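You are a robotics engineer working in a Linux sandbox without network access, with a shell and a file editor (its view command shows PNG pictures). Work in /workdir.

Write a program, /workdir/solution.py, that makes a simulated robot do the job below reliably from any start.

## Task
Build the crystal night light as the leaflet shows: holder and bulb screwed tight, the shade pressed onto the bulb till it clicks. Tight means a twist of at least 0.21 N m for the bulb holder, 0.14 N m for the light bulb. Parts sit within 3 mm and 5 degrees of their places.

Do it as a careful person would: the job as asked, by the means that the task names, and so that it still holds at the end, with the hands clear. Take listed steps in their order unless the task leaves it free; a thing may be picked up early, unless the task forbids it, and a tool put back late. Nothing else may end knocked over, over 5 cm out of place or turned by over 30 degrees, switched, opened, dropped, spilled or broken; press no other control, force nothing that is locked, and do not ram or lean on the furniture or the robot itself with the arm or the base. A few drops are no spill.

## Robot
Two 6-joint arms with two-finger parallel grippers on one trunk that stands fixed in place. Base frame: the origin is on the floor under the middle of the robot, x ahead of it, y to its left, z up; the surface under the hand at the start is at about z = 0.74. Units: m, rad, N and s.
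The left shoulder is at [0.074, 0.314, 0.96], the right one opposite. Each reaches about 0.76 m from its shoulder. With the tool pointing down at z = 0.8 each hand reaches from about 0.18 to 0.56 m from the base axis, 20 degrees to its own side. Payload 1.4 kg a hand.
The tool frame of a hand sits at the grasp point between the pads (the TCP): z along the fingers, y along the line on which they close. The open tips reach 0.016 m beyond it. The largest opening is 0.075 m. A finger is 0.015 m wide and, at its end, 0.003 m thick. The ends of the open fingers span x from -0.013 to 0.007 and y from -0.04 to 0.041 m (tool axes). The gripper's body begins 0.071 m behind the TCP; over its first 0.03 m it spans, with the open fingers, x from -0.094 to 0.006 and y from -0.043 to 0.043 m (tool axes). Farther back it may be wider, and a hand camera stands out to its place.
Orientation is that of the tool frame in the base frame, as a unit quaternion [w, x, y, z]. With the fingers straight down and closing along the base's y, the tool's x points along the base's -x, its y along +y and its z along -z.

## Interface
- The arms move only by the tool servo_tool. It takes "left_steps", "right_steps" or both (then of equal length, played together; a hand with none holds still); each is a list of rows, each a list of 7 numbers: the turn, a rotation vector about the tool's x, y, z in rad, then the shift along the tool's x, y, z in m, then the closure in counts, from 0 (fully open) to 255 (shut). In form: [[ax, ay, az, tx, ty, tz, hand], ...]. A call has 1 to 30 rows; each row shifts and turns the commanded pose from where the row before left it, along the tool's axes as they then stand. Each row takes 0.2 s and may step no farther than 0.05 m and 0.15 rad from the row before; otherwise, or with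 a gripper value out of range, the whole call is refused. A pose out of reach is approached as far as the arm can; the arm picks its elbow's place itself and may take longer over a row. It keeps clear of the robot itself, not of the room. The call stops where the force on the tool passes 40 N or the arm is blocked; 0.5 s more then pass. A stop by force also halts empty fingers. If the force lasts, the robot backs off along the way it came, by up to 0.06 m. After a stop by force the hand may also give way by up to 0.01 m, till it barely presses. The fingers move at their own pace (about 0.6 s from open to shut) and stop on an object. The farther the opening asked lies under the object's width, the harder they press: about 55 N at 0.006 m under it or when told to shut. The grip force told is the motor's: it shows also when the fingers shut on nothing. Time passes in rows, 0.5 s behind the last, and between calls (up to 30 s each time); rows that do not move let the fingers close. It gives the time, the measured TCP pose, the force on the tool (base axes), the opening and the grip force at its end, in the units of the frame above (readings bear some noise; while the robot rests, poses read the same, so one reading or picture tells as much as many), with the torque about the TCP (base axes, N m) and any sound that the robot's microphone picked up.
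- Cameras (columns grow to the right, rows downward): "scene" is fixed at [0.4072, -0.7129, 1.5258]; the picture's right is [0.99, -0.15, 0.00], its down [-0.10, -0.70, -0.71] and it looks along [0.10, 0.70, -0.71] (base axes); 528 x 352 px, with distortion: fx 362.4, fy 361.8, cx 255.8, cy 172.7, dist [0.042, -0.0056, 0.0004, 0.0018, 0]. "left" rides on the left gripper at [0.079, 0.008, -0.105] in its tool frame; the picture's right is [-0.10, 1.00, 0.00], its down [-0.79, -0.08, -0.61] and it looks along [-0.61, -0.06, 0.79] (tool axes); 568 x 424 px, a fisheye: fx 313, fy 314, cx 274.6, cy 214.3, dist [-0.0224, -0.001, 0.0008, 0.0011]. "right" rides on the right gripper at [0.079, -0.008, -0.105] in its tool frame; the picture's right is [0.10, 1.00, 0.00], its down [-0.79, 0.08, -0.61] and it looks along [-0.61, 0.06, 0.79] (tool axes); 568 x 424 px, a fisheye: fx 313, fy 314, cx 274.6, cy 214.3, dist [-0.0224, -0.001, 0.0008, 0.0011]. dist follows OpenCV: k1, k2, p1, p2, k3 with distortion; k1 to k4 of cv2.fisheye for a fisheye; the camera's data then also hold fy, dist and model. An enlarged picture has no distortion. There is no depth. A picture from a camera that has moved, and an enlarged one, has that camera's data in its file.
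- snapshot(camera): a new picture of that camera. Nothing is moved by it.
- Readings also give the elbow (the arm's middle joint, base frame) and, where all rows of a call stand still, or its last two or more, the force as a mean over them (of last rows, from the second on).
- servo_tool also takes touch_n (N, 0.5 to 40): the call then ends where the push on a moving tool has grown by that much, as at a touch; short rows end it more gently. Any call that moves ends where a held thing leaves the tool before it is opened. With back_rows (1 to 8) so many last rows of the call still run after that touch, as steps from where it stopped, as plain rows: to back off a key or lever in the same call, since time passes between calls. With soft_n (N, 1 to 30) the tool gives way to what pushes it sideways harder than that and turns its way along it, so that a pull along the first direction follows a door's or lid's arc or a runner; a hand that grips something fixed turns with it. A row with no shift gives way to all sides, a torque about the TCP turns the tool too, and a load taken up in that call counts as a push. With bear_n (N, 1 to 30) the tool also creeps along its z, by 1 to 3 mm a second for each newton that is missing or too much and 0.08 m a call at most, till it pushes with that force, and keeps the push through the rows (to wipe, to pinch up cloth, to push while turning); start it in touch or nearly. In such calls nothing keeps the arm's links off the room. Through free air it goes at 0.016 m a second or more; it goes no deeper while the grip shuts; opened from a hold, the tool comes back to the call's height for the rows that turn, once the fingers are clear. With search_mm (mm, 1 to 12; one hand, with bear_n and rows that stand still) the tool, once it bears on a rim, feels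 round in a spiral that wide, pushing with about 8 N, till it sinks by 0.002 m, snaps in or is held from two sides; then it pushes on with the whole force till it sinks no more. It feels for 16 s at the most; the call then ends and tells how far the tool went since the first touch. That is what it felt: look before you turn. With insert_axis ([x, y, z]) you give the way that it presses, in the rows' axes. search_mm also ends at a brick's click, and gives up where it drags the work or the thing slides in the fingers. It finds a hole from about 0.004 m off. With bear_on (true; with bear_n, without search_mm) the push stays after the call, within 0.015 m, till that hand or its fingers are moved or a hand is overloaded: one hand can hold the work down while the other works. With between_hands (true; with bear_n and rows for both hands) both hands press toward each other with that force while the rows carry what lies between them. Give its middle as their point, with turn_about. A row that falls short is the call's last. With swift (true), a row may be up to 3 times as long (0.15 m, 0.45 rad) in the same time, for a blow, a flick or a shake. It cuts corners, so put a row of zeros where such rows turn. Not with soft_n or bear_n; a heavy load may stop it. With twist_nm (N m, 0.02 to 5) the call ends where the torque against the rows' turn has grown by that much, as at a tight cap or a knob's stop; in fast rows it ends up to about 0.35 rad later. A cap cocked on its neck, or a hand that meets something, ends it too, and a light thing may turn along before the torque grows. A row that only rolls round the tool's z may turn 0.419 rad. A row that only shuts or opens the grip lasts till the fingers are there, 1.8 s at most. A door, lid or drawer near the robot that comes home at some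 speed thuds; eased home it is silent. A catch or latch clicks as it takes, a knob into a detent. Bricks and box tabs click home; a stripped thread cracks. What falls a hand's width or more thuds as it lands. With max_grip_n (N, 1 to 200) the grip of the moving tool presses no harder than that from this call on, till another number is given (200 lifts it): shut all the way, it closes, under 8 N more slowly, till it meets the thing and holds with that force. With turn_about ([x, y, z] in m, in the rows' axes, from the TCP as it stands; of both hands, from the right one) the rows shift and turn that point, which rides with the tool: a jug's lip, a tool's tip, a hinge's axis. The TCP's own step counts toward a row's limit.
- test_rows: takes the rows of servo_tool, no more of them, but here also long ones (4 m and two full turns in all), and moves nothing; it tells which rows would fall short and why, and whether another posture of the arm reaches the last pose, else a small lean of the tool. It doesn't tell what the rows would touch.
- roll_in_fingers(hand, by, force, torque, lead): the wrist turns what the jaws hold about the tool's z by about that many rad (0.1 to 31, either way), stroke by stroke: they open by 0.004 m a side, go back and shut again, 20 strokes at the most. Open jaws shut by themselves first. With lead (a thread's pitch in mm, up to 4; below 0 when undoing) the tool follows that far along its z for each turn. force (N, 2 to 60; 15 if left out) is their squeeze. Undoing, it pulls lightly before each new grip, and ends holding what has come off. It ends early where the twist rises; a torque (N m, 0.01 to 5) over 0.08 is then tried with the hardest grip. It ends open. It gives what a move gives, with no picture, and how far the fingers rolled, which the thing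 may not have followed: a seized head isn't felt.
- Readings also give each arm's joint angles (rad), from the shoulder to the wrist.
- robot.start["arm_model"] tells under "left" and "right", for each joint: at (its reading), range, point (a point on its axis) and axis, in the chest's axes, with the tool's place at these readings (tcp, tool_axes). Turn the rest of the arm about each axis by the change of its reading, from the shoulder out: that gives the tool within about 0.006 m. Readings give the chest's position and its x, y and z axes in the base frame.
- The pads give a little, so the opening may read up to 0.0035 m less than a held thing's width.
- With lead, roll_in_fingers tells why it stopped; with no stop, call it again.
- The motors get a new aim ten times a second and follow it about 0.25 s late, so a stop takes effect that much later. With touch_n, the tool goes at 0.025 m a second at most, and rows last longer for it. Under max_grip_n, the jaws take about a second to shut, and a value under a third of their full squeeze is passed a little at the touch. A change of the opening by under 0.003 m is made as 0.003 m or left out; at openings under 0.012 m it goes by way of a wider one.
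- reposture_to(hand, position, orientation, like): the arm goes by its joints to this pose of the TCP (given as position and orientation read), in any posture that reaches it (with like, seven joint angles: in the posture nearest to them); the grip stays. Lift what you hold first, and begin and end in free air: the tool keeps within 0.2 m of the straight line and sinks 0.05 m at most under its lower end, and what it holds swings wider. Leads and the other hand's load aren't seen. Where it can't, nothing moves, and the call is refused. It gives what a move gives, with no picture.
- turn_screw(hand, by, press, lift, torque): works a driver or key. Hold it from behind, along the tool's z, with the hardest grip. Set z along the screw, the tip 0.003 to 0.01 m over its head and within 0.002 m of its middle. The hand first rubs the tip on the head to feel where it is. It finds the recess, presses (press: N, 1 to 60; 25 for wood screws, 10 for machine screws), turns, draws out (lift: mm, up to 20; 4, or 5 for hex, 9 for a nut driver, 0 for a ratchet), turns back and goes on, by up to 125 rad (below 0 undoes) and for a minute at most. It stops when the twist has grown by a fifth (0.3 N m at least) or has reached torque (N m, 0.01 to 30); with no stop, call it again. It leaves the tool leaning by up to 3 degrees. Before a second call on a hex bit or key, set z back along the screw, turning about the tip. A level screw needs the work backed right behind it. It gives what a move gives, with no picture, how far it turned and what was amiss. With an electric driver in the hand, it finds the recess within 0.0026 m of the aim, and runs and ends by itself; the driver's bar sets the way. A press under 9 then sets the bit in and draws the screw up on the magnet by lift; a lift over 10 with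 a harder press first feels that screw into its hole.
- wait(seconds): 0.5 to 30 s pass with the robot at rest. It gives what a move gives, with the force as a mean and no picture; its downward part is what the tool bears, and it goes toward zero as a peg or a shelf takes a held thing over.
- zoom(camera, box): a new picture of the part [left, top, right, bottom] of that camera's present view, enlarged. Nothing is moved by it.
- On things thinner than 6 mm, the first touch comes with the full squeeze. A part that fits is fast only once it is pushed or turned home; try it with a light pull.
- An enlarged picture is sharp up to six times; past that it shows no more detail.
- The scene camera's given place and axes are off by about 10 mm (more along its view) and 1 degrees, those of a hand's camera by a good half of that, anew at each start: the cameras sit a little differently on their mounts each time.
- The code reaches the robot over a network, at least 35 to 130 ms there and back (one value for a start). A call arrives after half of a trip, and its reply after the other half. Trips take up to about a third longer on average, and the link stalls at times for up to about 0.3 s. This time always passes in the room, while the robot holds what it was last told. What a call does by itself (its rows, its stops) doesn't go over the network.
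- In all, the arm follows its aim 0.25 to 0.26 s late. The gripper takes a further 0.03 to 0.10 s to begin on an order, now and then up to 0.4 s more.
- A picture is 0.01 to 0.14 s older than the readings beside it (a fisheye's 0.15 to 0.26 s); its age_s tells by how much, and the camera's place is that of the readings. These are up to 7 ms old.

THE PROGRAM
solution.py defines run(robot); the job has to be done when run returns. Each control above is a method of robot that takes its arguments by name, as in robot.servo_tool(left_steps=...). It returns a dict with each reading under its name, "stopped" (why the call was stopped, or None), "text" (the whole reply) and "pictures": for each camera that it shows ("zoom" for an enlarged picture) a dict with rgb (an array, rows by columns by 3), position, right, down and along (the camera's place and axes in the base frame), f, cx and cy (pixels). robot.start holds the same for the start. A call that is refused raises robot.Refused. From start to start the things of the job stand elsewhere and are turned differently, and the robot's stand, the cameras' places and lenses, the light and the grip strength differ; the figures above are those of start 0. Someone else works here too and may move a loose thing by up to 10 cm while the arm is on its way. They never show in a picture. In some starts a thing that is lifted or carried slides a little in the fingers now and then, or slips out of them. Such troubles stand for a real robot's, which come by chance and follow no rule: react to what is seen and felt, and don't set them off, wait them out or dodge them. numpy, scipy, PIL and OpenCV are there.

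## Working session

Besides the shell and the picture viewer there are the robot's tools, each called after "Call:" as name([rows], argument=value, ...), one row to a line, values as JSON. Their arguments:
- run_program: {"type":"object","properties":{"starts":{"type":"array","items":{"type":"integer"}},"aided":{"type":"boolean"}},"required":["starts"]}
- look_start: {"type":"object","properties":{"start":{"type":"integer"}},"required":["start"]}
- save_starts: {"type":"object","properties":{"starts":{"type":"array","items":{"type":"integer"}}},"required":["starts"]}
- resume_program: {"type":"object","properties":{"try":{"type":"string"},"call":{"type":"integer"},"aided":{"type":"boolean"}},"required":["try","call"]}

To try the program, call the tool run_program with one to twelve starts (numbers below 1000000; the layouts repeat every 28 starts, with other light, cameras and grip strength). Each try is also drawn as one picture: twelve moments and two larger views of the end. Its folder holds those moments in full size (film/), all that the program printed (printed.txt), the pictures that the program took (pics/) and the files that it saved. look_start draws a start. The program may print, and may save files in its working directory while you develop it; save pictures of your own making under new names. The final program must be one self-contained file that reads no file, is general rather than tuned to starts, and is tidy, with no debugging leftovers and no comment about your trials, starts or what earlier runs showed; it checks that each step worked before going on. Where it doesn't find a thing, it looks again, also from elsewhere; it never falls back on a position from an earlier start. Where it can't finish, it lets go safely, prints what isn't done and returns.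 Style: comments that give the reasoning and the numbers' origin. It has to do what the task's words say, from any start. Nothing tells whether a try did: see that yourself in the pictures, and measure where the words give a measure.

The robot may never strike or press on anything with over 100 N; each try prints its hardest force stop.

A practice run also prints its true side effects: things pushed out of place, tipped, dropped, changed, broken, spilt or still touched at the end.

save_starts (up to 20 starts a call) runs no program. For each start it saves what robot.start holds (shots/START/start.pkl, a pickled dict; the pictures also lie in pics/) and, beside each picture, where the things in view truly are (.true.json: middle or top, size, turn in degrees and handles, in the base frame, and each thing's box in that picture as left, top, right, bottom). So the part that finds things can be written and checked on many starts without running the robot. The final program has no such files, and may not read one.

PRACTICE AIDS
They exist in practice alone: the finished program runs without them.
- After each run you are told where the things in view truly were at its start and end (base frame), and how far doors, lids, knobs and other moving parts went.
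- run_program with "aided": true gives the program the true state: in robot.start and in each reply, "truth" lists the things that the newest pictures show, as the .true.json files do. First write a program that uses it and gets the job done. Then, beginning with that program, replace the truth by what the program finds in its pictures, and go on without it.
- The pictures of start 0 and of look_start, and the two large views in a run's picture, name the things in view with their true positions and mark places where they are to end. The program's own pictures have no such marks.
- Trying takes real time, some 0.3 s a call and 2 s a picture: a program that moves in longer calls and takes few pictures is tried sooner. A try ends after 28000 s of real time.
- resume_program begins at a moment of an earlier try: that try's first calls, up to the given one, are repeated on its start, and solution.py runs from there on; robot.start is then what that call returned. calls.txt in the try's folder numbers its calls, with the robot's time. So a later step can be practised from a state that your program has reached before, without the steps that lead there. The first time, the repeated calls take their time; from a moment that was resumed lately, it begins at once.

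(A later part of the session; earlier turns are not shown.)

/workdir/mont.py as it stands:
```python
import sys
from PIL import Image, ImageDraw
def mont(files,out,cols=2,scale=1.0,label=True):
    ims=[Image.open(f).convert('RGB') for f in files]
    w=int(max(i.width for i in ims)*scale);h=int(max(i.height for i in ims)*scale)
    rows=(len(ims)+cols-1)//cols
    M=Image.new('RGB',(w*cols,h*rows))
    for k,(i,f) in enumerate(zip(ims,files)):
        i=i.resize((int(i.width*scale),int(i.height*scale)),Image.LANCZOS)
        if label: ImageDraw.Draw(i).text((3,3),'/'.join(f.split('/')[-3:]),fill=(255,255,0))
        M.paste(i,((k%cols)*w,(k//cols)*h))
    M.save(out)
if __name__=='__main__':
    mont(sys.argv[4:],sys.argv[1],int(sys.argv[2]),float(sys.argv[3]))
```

Call:
run_program(starts=[420,421,422,423,424,425,426,427,428,429,430,431])

```text
start 420: the program ran to its end; ended at 1182 s after 774 calls; force stops 0; side effects: none; picture: runs/059_start420/film.png
truly, at the start (base frame, m): night light foot middle [0.462, 0.002, 0.838], turned -28.0 degrees; bronze collar middle [0.309, 0.271, 0.746], turned 84.0 degrees; large crystal ball middle [0.505, 0.295, 0.769], turned 93.0 degrees; brass bead middle [0.348, 0.17, 0.75], turned -96.0 degrees; small crystal ball middle [0.567, 0.429, 0.758], turned 89.0 degrees; drip dish middle [0.594, 0.269, 0.759], turned 88.0 degrees; candle sleeve middle [0.459, 0.206, 0.767], turned 9.0 degrees; bulb holder middle [0.406, -0.356, 0.763], turned 60.0 degrees; light bulb middle [0.482, -0.183, 0.756], turned -77.0 degrees; small lampshade middle [0.529, -0.346, 0.795], turned -84.0 degrees; lampshade board middle [0.458, -0.344, 0.751], turned -97.0 degrees; crystal ball board middle [0.495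, 0.248, 0.749], turned -96.0 degrees; folded blue t-shirt middle [0.465, -0.76, 0.771], turned -89.0 degrees; folded blue t-shirt middle [0.475, -0.755, 0.75], turned -91.0 degrees
truly, at the end (base frame, m): night light foot middle [0.372, -0.028, 0.838], turned -38.0 degrees; bronze collar middle [0.372, -0.028, 0.77], turned 78.0 degrees; large crystal ball middle [0.372, -0.028, 0.797], turned 36.0 degrees; brass bead middle [0.372, -0.028, 0.824], turned -133.0 degrees; small crystal ball middle [0.372, -0.027, 0.846], turned -17.0 degrees; drip dish middle [0.373, -0.028, 0.874], turned 26.0 degrees; candle sleeve middle [0.373, -0.028, 0.904], turned -38.0 degrees; bulb holder middle [0.372, -0.028, 0.942], turned -149.0 degrees; light bulb middle [0.372, -0.028, 0.98], turned 165.0 degrees; small lampshade middle [0.372, -0.028, 1.006], turned -83.0 degrees; lampshade board middle [0.458, -0.344, 0.751], turned -97.0 degrees; crystal ball board middle [0.496, 0.249, 0.749], turned -96.0 degrees; folded blue t-shirt middle [0.465, -0.76, 0.771], turned -89.0 degrees; folded blue t-shirt middle [0.475, -0.755, 0.75], turned -91.0 degrees

start 421: the program ran to its end; ended at 1463 s after 1019 calls; force stops 0; side effects: none; picture: runs/059_start421/film.png
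truly, at the start (base frame, m): night light foot middle [0.539, -0.05, 0.838], turned 137.0 degrees; bronze collar middle [0.324, 0.243, 0.754], turned -90.0 degrees; large crystal ball middle [0.372, -0.007, 0.763], turned 33.0 degrees; brass bead middle [0.4, 0.336, 0.754], turned -117.0 degrees; small crystal ball middle [0.468, 0.14, 0.764], turned -120.0 degrees; drip dish middle [0.485, 0.334, 0.759], turned 4.0 degrees; candle sleeve middle [0.614, 0.254, 0.751], turned -99.0 degrees; bulb holder middle [0.324, -0.19, 0.763], turned 150.0 degrees; light bulb middle [0.308, -0.43, 0.756], turned 36.0 degrees; small lampshade middle [0.446, -0.339, 0.795], turned -51.0 degrees; crystal ball board middle [0.451, 0.225, 0.749], turned -98.0 degrees; lampshade board middle [0.423, -0.306, 0.751], turned -103.0 degrees
truly, at the end (base frame, m): night light foot middle [0.37, -0.111, 0.838], turned 108.0 degrees; bronze collar middle [0.37, -0.111, 0.77], turned -125.0 degrees; large crystal ball middle [0.369, -0.111, 0.797], turned 24.0 degrees; brass bead middle [0.37, -0.111, 0.824], turned 138.0 degrees; small crystal ball middle [0.37, -0.112, 0.846], turned 178.0 degrees; drip dish middle [0.37, -0.112, 0.912], turned 41.0 degrees; candle sleeve middle [0.37, -0.112, 0.882], turned -122.0 degrees; bulb holder middle [0.37, -0.111, 0.942], turned 83.0 degrees; light bulb middle [0.37, -0.111, 0.98], turned 154.0 degrees; small lampshade middle [0.37, -0.111, 1.006], turned 21.0 degrees; lampshade board middle [0.423, -0.306, 0.751], turned -103.0 degrees; crystal ball board middle [0.451, 0.225, 0.749], turned -98.0 degrees; folded blue t-shirt middle [0.465, -0.76, 0.771], turned -89.0 degrees; folded blue t-shirt middle [0.475, -0.756, 0.75], turned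 -91.0 degrees

start 422: the program ran to its end; ended at 1018 s after 687 calls; force stops 0; side effects: none; picture: runs/059_start422/film.png
truly, at the start (base frame, m): night light foot middle [0.456, 0.031, 0.838], turned -136.0 degrees; bronze collar middle [0.511, 0.411, 0.751], turned 48.0 degrees; large crystal ball middle [0.387, 0.209, 0.769], turned -176.0 degrees; brass bead middle [0.279, 0.359, 0.754], turned -163.0 degrees; small crystal ball middle [0.514, 0.24, 0.764], turned 0.0 degrees; drip dish middle [0.342, 0.411, 0.759], turned 62.0 degrees; candle sleeve middle [0.303, 0.319, 0.767], turned -35.0 degrees; bulb holder middle [0.396, -0.114, 0.763], turned -58.0 degrees; light bulb middle [0.327, -0.314, 0.764], turned 14.0 degrees; small lampshade middle [0.504, -0.167, 0.793], turned 178.0 degrees; crystal ball board middle [0.397, 0.303, 0.749], turned -74.0 degrees; lampshade board middle [0.377, -0.223, 0.751], turned -105.0 degrees; night light leaflet middle [0.691, -0.062, 0.873], turned -89.0 degrees
truly, at the end (base frame, m): night light foot middle [0.345, 0.002, 0.838], turned -141.0 degrees; bronze collar middle [0.345, 0.002, 0.77], turned -25.0 degrees; large crystal ball middle [0.345, 0.002, 0.797], turned 145.0 degrees; brass bead middle [0.345, 0.001, 0.824], turned -155.0 degrees; small crystal ball middle [0.345, 0.002, 0.846], turned -40.0 degrees; drip dish middle [0.345, 0.001, 0.874], turned -36.0 degrees; candle sleeve middle [0.345, 0.001, 0.904], turned -162.0 degrees; bulb holder middle [0.345, 0.002, 0.942], turned 72.0 degrees; light bulb middle [0.345, 0.002, 0.98], turned 165.0 degrees; small lampshade middle [0.345, 0.002, 1.006], turned -105.0 degrees; crystal ball board middle [0.397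, 0.303, 0.749], turned -74.0 degrees; folded blue t-shirt middle [0.415, -0.66, 0.771], turned -89.0 degrees; folded blue t-shirt middle [0.425, -0.655, 0.75], turned -91.0 degrees; lampshade board middle [0.377, -0.223, 0.751], turned -105.0 degrees

start 423: the program ran to its end; ended at 1073 s after 686 calls; force stops 0; side effects: none; picture: runs/059_start423/film.png
truly, at the start (base frame, m): night light foot middle [0.609, -0.047, 0.838], turned 150.0 degrees; bronze collar middle [0.614, 0.348, 0.754], turned -160.0 degrees; large crystal ball middle [0.389, 0.314, 0.769], turned -118.0 degrees; brass bead middle [0.526, 0.118, 0.746], turned -21.0 degrees; small crystal ball middle [0.379, 0.254, 0.764], turned -10.0 degrees; drip dish middle [0.64, 0.192, 0.757], turned 72.0 degrees; candle sleeve middle [0.527, 0.373, 0.767], turned -43.0 degrees; bulb holder middle [0.399, -0.29, 0.763], turned -33.0 degrees; light bulb middle [0.42, -0.422, 0.764], turned 64.0 degrees; small lampshade middle [0.594, -0.289, 0.795], turned 50.0 degrees; crystal ball board middle [0.515, 0.29, 0.749], turned -99.0 degrees; lampshade board middle [0.517, -0.319, 0.751], turned -92.0 degrees
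truly, at the end (base frame, m): night light foot middle [0.367, -0.093, 0.838], turned 148.0 degrees; bronze collar middle [0.367, -0.094, 0.77], turned 128.0 degrees; large crystal ball middle [0.367, -0.094, 0.797], turned -168.0 degrees; brass bead middle [0.367, -0.093, 0.824], turned -67.0 degrees; small crystal ball middle [0.367, -0.093, 0.846], turned -67.0 degrees; drip dish middle [0.367, -0.094, 0.874], turned 11.0 degrees; candle sleeve middle [0.367, -0.094, 0.904], turned -119.0 degrees; bulb holder middle [0.367, -0.093, 0.942], turned 161.0 degrees; light bulb middle [0.367, -0.093, 0.98], turned 153.0 degrees; small lampshade middle [0.367, -0.093, 1.006], turned 133.0 degrees; lampshade board middle [0.517, -0.319, 0.751], turned -92.0 degrees; crystal ball board middle [0.515, 0.29, 0.749], turned -99.0 degrees; folded blue t-shirt middle [0.515, -0.759, 0.771], turned -89.0 degrees

start 424: the program ran to its end; ended at 1051 s after 691 calls; force stops 0; side effects: none; picture: runs/059_start424/film.png
truly, at the start (base frame, m): night light foot middle [0.47, 0.04, 0.838], turned 76.0 degrees; bronze collar middle [0.477, 0.427, 0.753], turned -126.0 degrees; large crystal ball middle [0.364, 0.453, 0.769], turned 14.0 degrees; brass bead middle [0.27, 0.211, 0.746], turned 66.0 degrees; small crystal ball middle [0.302, 0.296, 0.764], turned -133.0 degrees; drip dish middle [0.291, 0.37, 0.759], turned -92.0 degrees; candle sleeve middle [0.316, 0.222, 0.751], turned -3.0 degrees; bulb holder middle [0.216, -0.317, 0.755], turned 134.0 degrees; light bulb middle [0.218, -0.153, 0.761], turned 92.0 degrees; small lampshade middle [0.399, -0.266, 0.795], turned 106.0 degrees; crystal ball board middle [0.341, 0.368, 0.749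], turned -92.0 degrees; lampshade board middle [0.367, -0.184, 0.751], turned -78.0 degrees; folded blue t-shirt middle [0.365, -0.66, 0.771], turned -89.0 degrees; folded blue t-shirt middle [0.375, -0.655, 0.75], turned -91.0 degrees
truly, at the end (base frame, m): night light foot middle [0.33, 0.021, 0.838], turned 67.0 degrees; bronze collar middle [0.33, 0.02, 0.77], turned 144.0 degrees; large crystal ball middle [0.33, 0.021, 0.797], turned -89.0 degrees; brass bead middle [0.33, 0.021, 0.824], turned -47.0 degrees; small crystal ball middle [0.33, 0.021, 0.846], turned -126.0 degrees; drip dish middle [0.33, 0.02, 0.874], turned -97.0 degrees; candle sleeve middle [0.33, 0.021, 0.904], turned -71.0 degrees; bulb holder middle [0.33, 0.021, 0.942], turned 169.0 degrees; light bulb middle [0.33, 0.021, 0.98], turned 171.0 degrees; small lampshade middle [0.33, 0.021, 1.006], turned 111.0 degrees; crystal ball board middle [0.339, 0.367, 0.749], turned -92.0 degrees; folded blue t-shirt middle [0.365, -0.66, 0.771], turned -89.0 degrees; folded blue t-shirt middle [0.375, -0.655, 0.75], turned -91.0 degrees; lampshade board middle [0.367, -0.184, 0.751], turned -78.0 degrees

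start 425: the program ran to its end; ended at 1065 s after 705 calls; force stops 0; side effects: none; picture: runs/059_start425/film.png
truly, at the start (base frame, m): night light foot middle [0.426, 0.094, 0.838], turned 46.0 degrees; bronze collar middle [0.524, 0.394, 0.754], turned -17.0 degrees; large crystal ball middle [0.447, 0.344, 0.769], turned -70.0 degrees; brass bead middle [0.293, 0.43, 0.754], turned -107.0 degrees; small crystal ball middle [0.48, 0.259, 0.764], turned 177.0 degrees; drip dish middle [0.26, 0.224, 0.755], turned 35.0 degrees; candle sleeve middle [0.384, 0.426, 0.767], turned 55.0 degrees; bulb holder middle [0.319, -0.328, 0.763], turned 21.0 degrees; light bulb middle [0.273, -0.223, 0.764], turned -134.0 degrees; small lampshade middle [0.414, -0.114, 0.795], turned -111.0 degrees; crystal ball board middle [0.4, 0.344, 0.749], turned -88.0 degrees; lampshade board middle [0.375, -0.213, 0.751], turned -83.0 degrees
truly, at the end (base frame, m): night light foot middle [0.33, 0.02, 0.838], turned 23.0 degrees; bronze collar middle [0.331, 0.021, 0.77], turned -136.0 degrees; large crystal ball middle [0.33, 0.02, 0.797], turned -165.0 degrees; brass bead middle [0.33, 0.02, 0.824], turned 118.0 degrees; small crystal ball middle [0.33, 0.02, 0.846], turned 112.0 degrees; drip dish middle [0.331, 0.02, 0.874], turned 75.0 degrees; candle sleeve middle [0.33, 0.02, 0.904], turned 9.0 degrees; bulb holder middle [0.33, 0.02, 0.942], turned -175.0 degrees; light bulb middle [0.33, 0.02, 0.98], turned 167.0 degrees; small lampshade middle [0.33, 0.02, 1.006], turned -140.0 degrees; crystal ball board middle [0.403, 0.344, 0.749], turned -87.0 degrees; folded blue t-shirt middle [0.415, -0.66, 0.771], turned -89.0 degrees;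 folded blue t-shirt middle [0.425, -0.656, 0.75], turned -91.0 degrees; lampshade board middle [0.375, -0.213, 0.751], turned -83.0 degrees

start 426: the program ran to its end; ended at 1108 s after 749 calls; force stops 0; side effects: none; picture: runs/059_start426/film.png
truly, at the start (base frame, m): night light foot middle [0.414, 0.052, 0.838], turned -141.0 degrees; bronze collar middle [0.234, 0.376, 0.753], turned -5.0 degrees; large crystal ball middle [0.387, 0.303, 0.769], turned -88.0 degrees; brass bead middle [0.244, 0.471, 0.75], turned 40.0 degrees; small crystal ball middle [0.481, 0.273, 0.764], turned 20.0 degrees; drip dish middle [0.316, 0.343, 0.759], turned -93.0 degrees; candle sleeve middle [0.362, 0.228, 0.767], turned 143.0 degrees; bulb holder middle [0.285, -0.35, 0.755], turned 178.0 degrees; light bulb middle [0.21, -0.229, 0.763], turned 159.0 degrees; small lampshade middle [0.39, -0.279, 0.795], turned -168.0 degrees; crystal ball board middle [0.366, 0.341, 0.749], turned -93.0 degrees; lampshade board middle [0.322, -0.19, 0.751], turned -77.0 degrees; night light leaflet middle [0.689, 0.156, 0.873], turned -74.0 degrees
truly, at the end (base frame, m): night light foot middle [0.335, 0.005, 0.838], turned -151.0 degrees; bronze collar middle [0.335, 0.004, 0.77], turned -92.0 degrees; large crystal ball middle [0.335, 0.005, 0.797], turned -156.0 degrees; drip dish middle [0.335, 0.004, 0.874], turned -151.0 degrees; candle sleeve middle [0.335, 0.005, 0.904], turned 109.0 degrees; bulb holder middle [0.335, 0.005, 0.942], turned -164.0 degrees; light bulb middle [0.335, 0.005, 0.98], turned 149.0 degrees; small lampshade middle [0.335, 0.005, 1.006], turned -84.0 degrees; crystal ball board middle [0.366, 0.34, 0.749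], turned -93.0 degrees; folded blue t-shirt middle [0.365, -0.66, 0.771], turned -89.0 degrees; folded blue t-shirt middle [0.375, -0.655, 0.75], turned -91.0 degrees; lampshade board middle [0.322, -0.19, 0.751], turned -77.0 degrees

start 427: the program ran to its end; ended at 1076 s after 735 calls; force stops 0; side effects: none; picture: runs/059_start427/film.png
truly, at the start (base frame, m): night light foot middle [0.401, 0.144, 0.838], turned -39.0 degrees; bronze collar middle [0.522, 0.265, 0.751], turned -33.0 degrees; large crystal ball middle [0.532, 0.389, 0.769], turned 18.0 degrees; brass bead middle [0.39, 0.456, 0.754], turned -83.0 degrees; small crystal ball middle [0.466, 0.42, 0.764], turned 116.0 degrees; drip dish middle [0.265, 0.291, 0.757], turned 137.0 degrees; candle sleeve middle [0.256, 0.504, 0.759], turned 39.0 degrees; bulb holder middle [0.399, -0.094, 0.763], turned -1.0 degrees; light bulb middle [0.304, -0.207, 0.764], turned 63.0 degrees; small lampshade middle [0.504, -0.234, 0.795], turned 36.0 degrees; crystal ball board middle [0.403, 0.394, 0.749], turned -89.0 degrees; lampshade board middle [0.383, -0.183, 0.751], turned -89.0 degrees
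truly, at the end (base frame, m): night light foot middle [0.313, 0.022, 0.838], turned -51.0 degrees; bronze collar middle [0.313, 0.022, 0.77], turned -31.0 degrees; large crystal ball middle [0.313, 0.022, 0.797], turned -73.0 degrees; drip dish middle [0.313, 0.022, 0.874], turned 109.0 degrees; candle sleeve middle [0.313, 0.022, 0.904], turned -140.0 degrees; bulb holder middle [0.313, 0.022, 0.942], turned -165.0 degrees; light bulb middle [0.313, 0.022, 0.98], turned 174.0 degrees; small lampshade middle [0.313, 0.022, 1.006], turned 129.0 degrees; crystal ball board middle [0.404, 0.395, 0.749], turned -89.0 degrees; folded blue t-shirt middle [0.415, -0.61, 0.771], turned -89.0 degrees; folded blue t-shirt middle [0.425, -0.606, 0.75], turned -91.0 degrees; lampshade board middle [0.383, -0.183, 0.751], turned -89.0 degrees

start 428: the program ran to its end; ended at 1030 s after 655 calls; force stops 0; side effects: none; picture: runs/059_start428/film.png
truly, at the start (base frame, m): night light foot middle [0.53, 0.094, 0.838], turned -116.0 degrees; bronze collar middle [0.535, 0.335, 0.754], turned -48.0 degrees; large crystal ball middle [0.451, 0.425, 0.769], turned -22.0 degrees; brass bead middle [0.399, 0.213, 0.754], turned 62.0 degrees; small crystal ball middle [0.368, 0.277, 0.764], turned -73.0 degrees; drip dish middle [0.275, 0.381, 0.757], turned -95.0 degrees; candle sleeve middle [0.541, 0.258, 0.767], turned 160.0 degrees; bulb holder middle [0.282, -0.124, 0.763], turned -94.0 degrees; light bulb middle [0.415, -0.092, 0.764], turned 97.0 degrees; small lampshade middle [0.416, -0.19, 0.795], turned -22.0 degrees; crystal ball board middle [0.416, 0.314, 0.749], turned -87.0 degrees; lampshade board middle [0.39, -0.127, 0.751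], turned -95.0 degrees; folded blue t-shirt middle [0.415, -0.66, 0.771], turned -89.0 degrees; folded blue t-shirt middle [0.425, -0.656, 0.75], turned -91.0 degrees
truly, at the end (base frame, m): night light foot middle [0.313, 0.066, 0.838], turned -124.0 degrees; bronze collar middle [0.313, 0.067, 0.77], turned -135.0 degrees; large crystal ball middle [0.313, 0.066, 0.797], turned -114.0 degrees; brass bead middle [0.313, 0.066, 0.824], turned -2.0 degrees; small crystal ball middle [0.314, 0.066, 0.846], turned -120.0 degrees; drip dish middle [0.314, 0.066, 0.874], turned -69.0 degrees; candle sleeve middle [0.313, 0.067, 0.904], turned 122.0 degrees; bulb holder middle [0.313, 0.066, 0.942], turned -141.0 degrees; light bulb middle [0.313, 0.066, 0.98], turned -169.0 degrees; small lampshade middle [0.313, 0.066, 1.006], turned -38.0 degrees; crystal ball board middle [0.416, 0.314, 0.749], turned -87.0 degrees; folded blue t-shirt middle [0.415, -0.66, 0.771], turned -89.0 degrees; folded blue t-shirt middle [0.425, -0.656, 0.75], turned -91.0 degrees; lampshade board middle [0.391, -0.127, 0.751], turned -95.0 degrees

start 429: the program ran to its end; ended at 277 s after 256 calls; force stops 0; side effects: lamp sleeve on the floor; picture: runs/059_start429/film.png
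truly, at the start (base frame, m): night light foot middle [0.33, -0.121, 0.838], turned -75.0 degrees; bronze collar middle [0.461, 0.168, 0.754], turned 0.0 degrees; large crystal ball middle [0.457, 0.239, 0.769], turned -45.0 degrees; brass bead middle [0.409, 0.056, 0.746], turned 2.0 degrees; small crystal ball middle [0.27, 0.201, 0.764], turned -24.0 degrees; drip dish middle [0.485, 0.062, 0.753], turned -40.0 degrees; candle sleeve middle [0.432, 0.347, 0.751], turned -178.0 degrees; bulb holder middle [0.236, -0.482, 0.763], turned 166.0 degrees; light bulb middle [0.451, -0.458, 0.764], turned 154.0 degrees; small lampshade middle [0.49, -0.246, 0.791], turned -83.0 degrees; crystal ball board middle [0.344, 0.202, 0.749], turned -90.0 degrees; lampshade board middle [0.35, -0.37, 0.751], turned -90.0 degrees; folded blue t-shirt middle [0.365, -0.81, 0.771], turned -89.0 degrees; folded blue t-shirt middle [0.375, -0.805, 0.75], turned -91.0 degrees; night light leaflet middle [0.703, -0.006, 0.873], turned -87.0 degrees
truly, at the end (base frame, m): night light foot middle [0.338, -0.098, 0.838], turned -75.0 degrees; bronze collar middle [0.339, -0.098, 0.77], turned -61.0 degrees; large crystal ball middle [0.698, 0.215, 0.762], turned -52.0 degrees; brass bead middle [0.409, 0.056, 0.746], turned 2.0 degrees; small crystal ball middle [0.27, 0.201, 0.764], turned -24.0 degrees; drip dish middle [0.499, 0.043, 0.751], turned -42.0 degrees; bulb holder middle [0.236, -0.482, 0.763], turned 166.0 degrees; light bulb middle [0.451, -0.458, 0.764], turned 154.0 degrees; small lampshade middle [0.49, -0.246, 0.791], turned -83.0 degrees; lampshade board middle [0.35, -0.37, 0.751], turned -90.0 degrees; crystal ball board middle [0.344, 0.202, 0.749], turned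 -90.0 degrees; folded blue t-shirt middle [0.365, -0.81, 0.771], turned -89.0 degrees; folded blue t-shirt middle [0.375, -0.805, 0.75], turned -91.0 degrees
Stopped, because there is no way to take the large crystal ball. Not done: put the large crystal ball on the rod; put the brass bead on the rod; put the small crystal ball on the rod; put the drip dish on the rod; put the candle sleeve on the rod; screw the bulb holder tight; screw the light bulb tight; press the shade on.

start 430: the program ran to its end; ended at 1025 s after 676 calls; force stops 0; side effects: none; picture: runs/059_start430/film.png
truly, at the start (base frame, m): night light foot middle [0.409, -0.141, 0.838], turned -23.0 degrees; bronze collar middle [0.555, 0.257, 0.754], turned 80.0 degrees; large crystal ball middle [0.335, 0.447, 0.761], turned 161.0 degrees; brass bead middle [0.452, 0.099, 0.754], turned 105.0 degrees; small crystal ball middle [0.536, 0.376, 0.756], turned -12.0 degrees; drip dish middle [0.313, 0.204, 0.752], turned -69.0 degrees; candle sleeve middle [0.433, 0.225, 0.767], turned 102.0 degrees; bulb holder middle [0.331, -0.446, 0.763], turned 122.0 degrees; light bulb middle [0.382, -0.365, 0.764], turned -34.0 degrees; small lampshade middle [0.497, -0.439, 0.795], turned -51.0 degrees; lampshade board middle [0.453, -0.371, 0.751], turned -99.0 degrees; crystal ball board middle [0.473, 0.193, 0.749], turned -86.0 degrees
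truly, at the end (base frame, m): night light foot middle [0.364, -0.104, 0.838], turned -27.0 degrees; bronze collar middle [0.364, -0.103, 0.77], turned 28.0 degrees; large crystal ball middle [0.363, -0.104, 0.797], turned 77.0 degrees; candle sleeve middle [0.364, -0.104, 0.904], turned 49.0 degrees; bulb holder middle [0.364, -0.104, 0.942], turned -159.0 degrees; light bulb middle [0.364, -0.104, 0.98], turned 156.0 degrees; small lampshade middle [0.364, -0.104, 1.006], turned 32.0 degrees; lampshade board middle [0.453, -0.371, 0.751], turned -99.0 degrees; crystal ball board middle [0.473, 0.193, 0.749], turned -86.0 degrees; folded blue t-shirt middle [0.465, -0.81, 0.771], turned -89.0 degrees

start 431: the program ran to its end; ended at 1028 s after 695 calls; force stops 0; side effects: none; picture: runs/059_start431/film.png
truly, at the start (base frame, m): night light foot middle [0.378, -0.013, 0.838], turned -154.0 degrees; bronze collar middle [0.313, 0.156, 0.752], turned 87.0 degrees; large crystal ball middle [0.38, 0.375, 0.769], turned 69.0 degrees; brass bead middle [0.507, 0.383, 0.754], turned 167.0 degrees; small crystal ball middle [0.501, 0.203, 0.764], turned -78.0 degrees; drip dish middle [0.269, 0.347, 0.759], turned -67.0 degrees; candle sleeve middle [0.26, 0.174, 0.767], turned 7.0 degrees; bulb holder middle [0.344, -0.391, 0.763], turned 24.0 degrees; light bulb middle [0.38, -0.222, 0.764], turned 64.0 degrees; small lampshade middle [0.51, -0.23, 0.794], turned 69.0 degrees; crystal ball board middle [0.382, 0.281, 0.749], turned -90.0 degrees; lampshade board middle [0.386, -0.286, 0.751], turned -96.0 degrees; folded blue t-shirt middle [0.415, -0.71, 0.771], turned -89.0 degrees; folded blue t-shirt middle [0.425, -0.706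, 0.75], turned -91.0 degrees
truly, at the end (base frame, m): night light foot middle [0.375, -0.012, 0.838], turned -164.0 degrees; bronze collar middle [0.375, -0.012, 0.77], turned 110.0 degrees; large crystal ball middle [0.375, -0.012, 0.797], turned -13.0 degrees; brass bead middle [0.375, -0.013, 0.824], turned 103.0 degrees; small crystal ball middle [0.375, -0.012, 0.846], turned -124.0 degrees; drip dish middle [0.375, -0.013, 0.874], turned -82.0 degrees; candle sleeve middle [0.375, -0.013, 0.904], turned 43.0 degrees; bulb holder middle [0.375, -0.012, 0.942], turned -162.0 degrees; light bulb middle [0.375, -0.012, 0.98], turned 149.0 degrees; small lampshade middle [0.375, -0.012, 1.006], turned 145.0 degrees; lampshade board middle [0.386, -0.286, 0.751], turned -96.0 degrees; crystal ball board middle [0.382, 0.281, 0.749], turned -90.0 degrees; folded blue t-shirt middle [0.415, -0.71, 0.771], turned -89.0 degrees; folded blue t-shirt middle [0.425, -0.706, 0.75], turned -91.0 degrees
```

```bash
cd /workdir; ls runs/059_start421 runs/059_start421/film | head -40; ls runs/059_start421/pics | wc -l; ls runs/059_start421/pics | sed -n 1,12p; sed -n 1,8p runs/059_start421/calls.txt | cut -c1-220; cat runs/059_start421/printed.txt | head
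```

```text
runs/059_start421:
calls.txt
film
film.png
pics
printed.txt
solution.py

runs/059_start421/film:
00_0s.png
01_45s.png
02_86s.png
03_142s.png
04_224s.png
05_346s.png
06_501s.png
07_696s.png
08_858s.png
09_1057s.png
10_1238s.png
11_1463s.png
650
000_left.json
000_left.png
000_right.json
000_right.png
000_scene.json
000_scene.png
004_zoom.json
004_zoom.png
005_zoom.json
005_zoom.png
007_right.json
007_right.png
1 0.1 s test_rows
2 2.0 s servo_tool
3 2.8 s servo_tool
4 2.9 s zoom
5 3.0 s zoom
6 4.5 s servo_tool
7 4.6 s snapshot
8 6.7 s zoom
```

View /workdir/runs/059_start421/film.png

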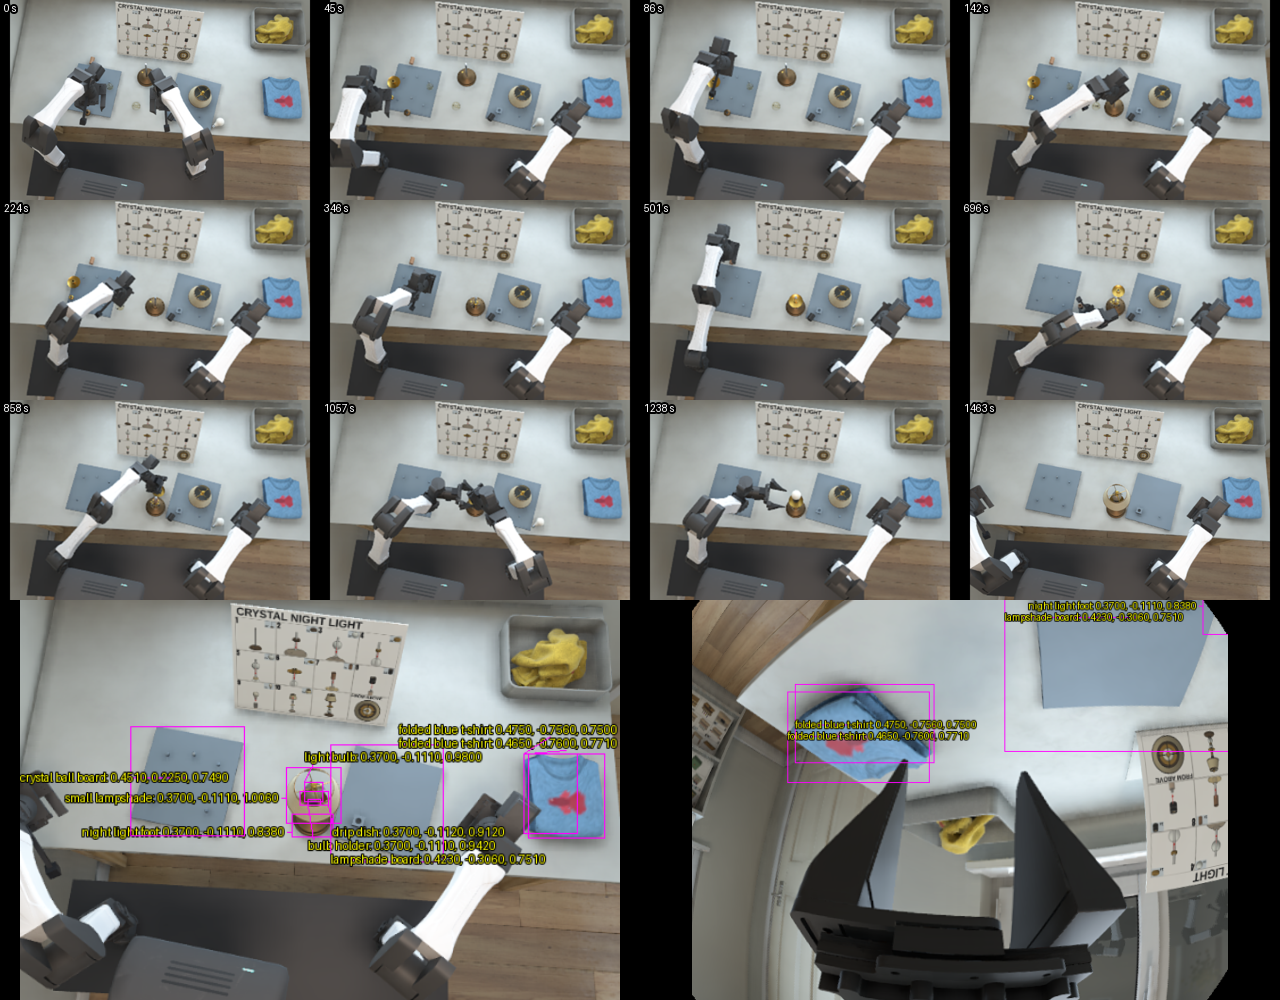

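View /workdir/runs/059_start429/film.png

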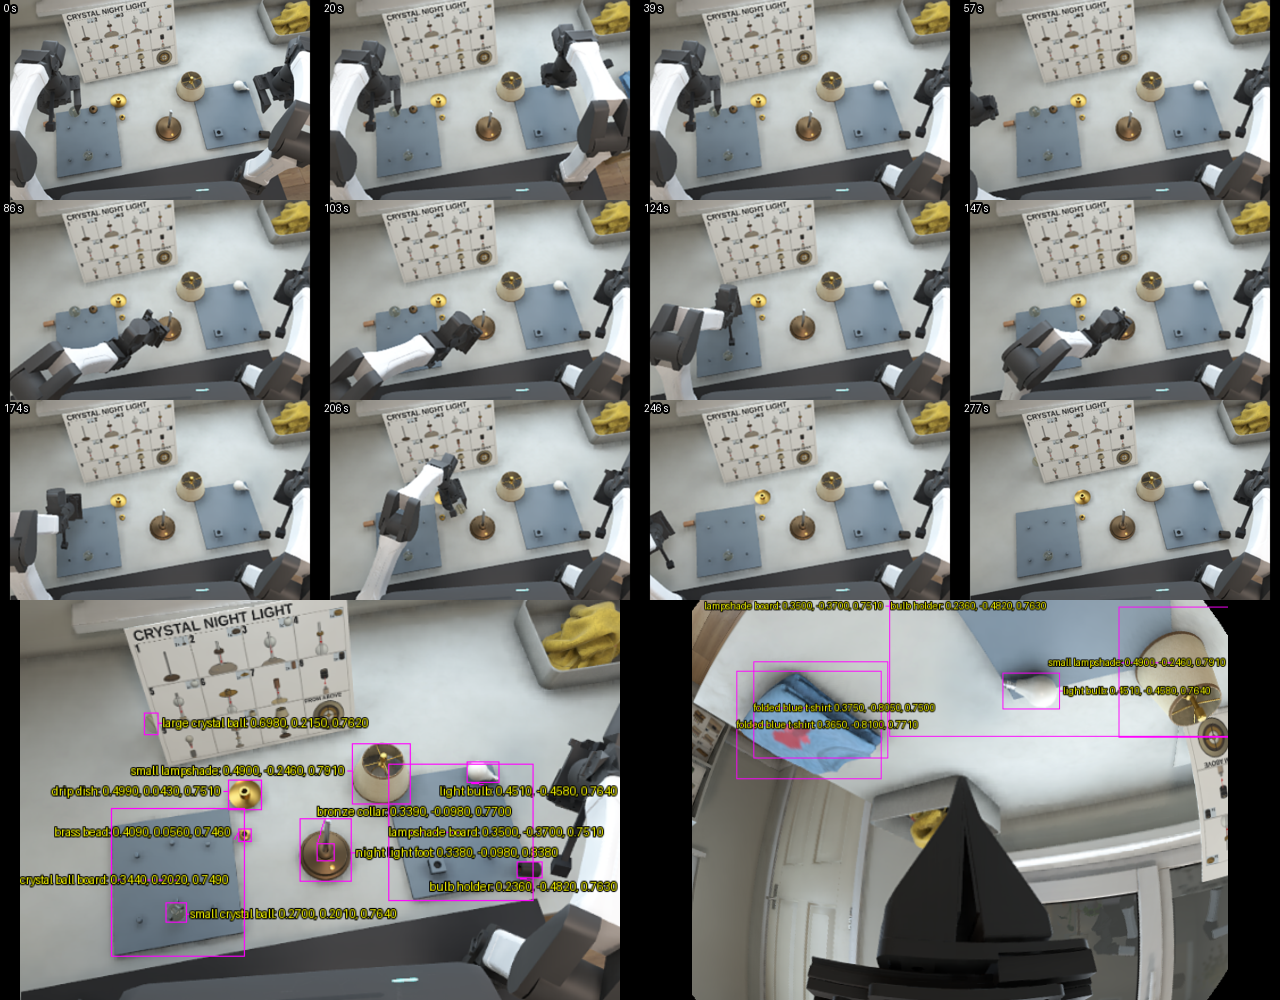

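```bash
cd /workdir && cat > sheet2.py <<'EOF'
# sheet of a tidy run's own pictures: sheet2.py RUN t0 t1 [size] [cols] [every]
import sys,glob,cv2,numpy as np,os
run,t0,t1=sys.argv[1],float(sys.argv[2]),float(sys.argv[3]);S=int(sys.argv[4]) if len(sys.argv)>4 else 160;cols=int(sys.argv[5]) if len(sys.argv)>5 else 10;ev=int(sys.argv[6]) if len(sys.argv)>6 else 1
T={int(l.split()[0]):float(l.split()[1]) for l in open('runs/%s/calls.txt'%run) if l[0].isdigit()}
ims=[]
for f in sorted(glob.glob('runs/%s/pics/*.png'%run),key=lambda f:int(os.path.basename(f).split('_')[0])):
    n=int(os.path.basename(f).split('_')[0])
    if n in T and t0<=T[n]<=t1:
        im=cv2.resize(cv2.imread(f),(S,S),interpolation=cv2.INTER_AREA);cv2.putText(im,'%d %.0fs'%(n,T[n]),(2,12),0,.42,(0,255,255),1,cv2.LINE_AA);ims.append(im)
ims=ims[::ev];print(len(ims))
while len(ims)%cols: ims.append(0*ims[0])
cv2.imwrite('v/a.png',np.vstack([np.hstack(ims[i:i+cols]) for i in range(0,len(ims),cols)]))
EOF
python3 sheet2.py 059_start421 430 700 150 12
```

```text
36
```

View /workdir/v/a.png

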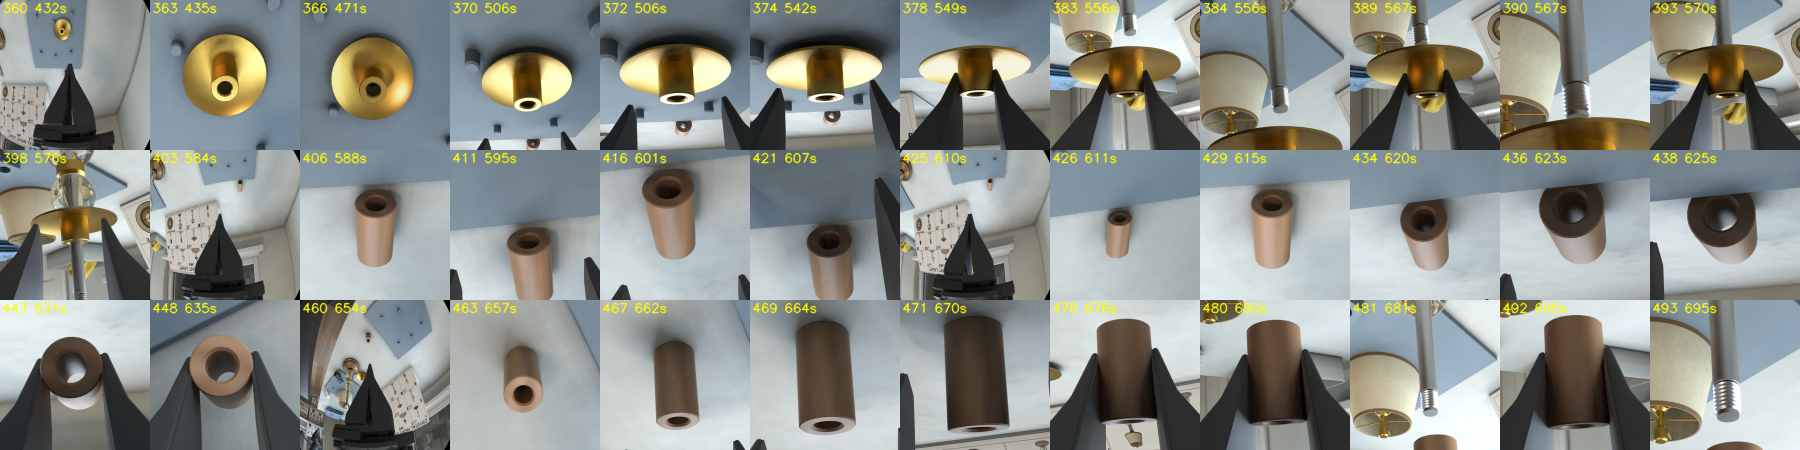

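```bash
cd /workdir && sed -n '358,378p;455,478p' runs/059_start421/calls.txt | paste -sd' ' | cut -c1-1500; python3 mont.py b.png 2 1.4 runs/059_start421/pics/460_left.png runs/059_start421/pics/476_zoom.png; python3 sheet2.py 059_start421 696 960 150 12; ls v/b.png
```

```text
358 427.0 s test_rows 359 429.8 s servo_tool 360 432.5 s servo_tool 361 432.6 s snapshot 362 432.9 s test_rows 363 435.0 s servo_tool 364 435.1 s zoom 365 465.1 s test_rows 366 470.7 s servo_tool 367 470.7 s test_rows 368 470.8 s zoom 369 500.8 s test_rows 370 506.4 s servo_tool 371 506.4 s test_rows 372 506.5 s zoom 373 536.5 s test_rows 374 542.5 s servo_tool 375 542.5 s test_rows 376 542.6 s zoom 377 543.5 s test_rows 378 549.2 s servo_tool 455 644.9 s servo_tool 456 646.8 s servo_tool 457 649.1 s servo_tool 458 650.2 s test_rows 459 651.9 s servo_tool 460 654.1 s servo_tool 461 654.1 s zoom 462 656.0 s servo_tool 463 657.1 s servo_tool 464 658.3 s servo_tool 465 659.6 s servo_tool 466 661.0 s servo_tool 467 661.9 s servo_tool 468 663.5 s servo_tool 469 663.8 s test_rows 470 666.5 s servo_tool 471 669.7 s servo_tool 472 669.7 s snapshot 473 670.0 s test_rows 474 672.0 s servo_tool 475 672.1 s zoom 476 675.6 s test_rows 477 677.9 s servo_tool 478 679.4 s servo_tool
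107
v/b.png
```

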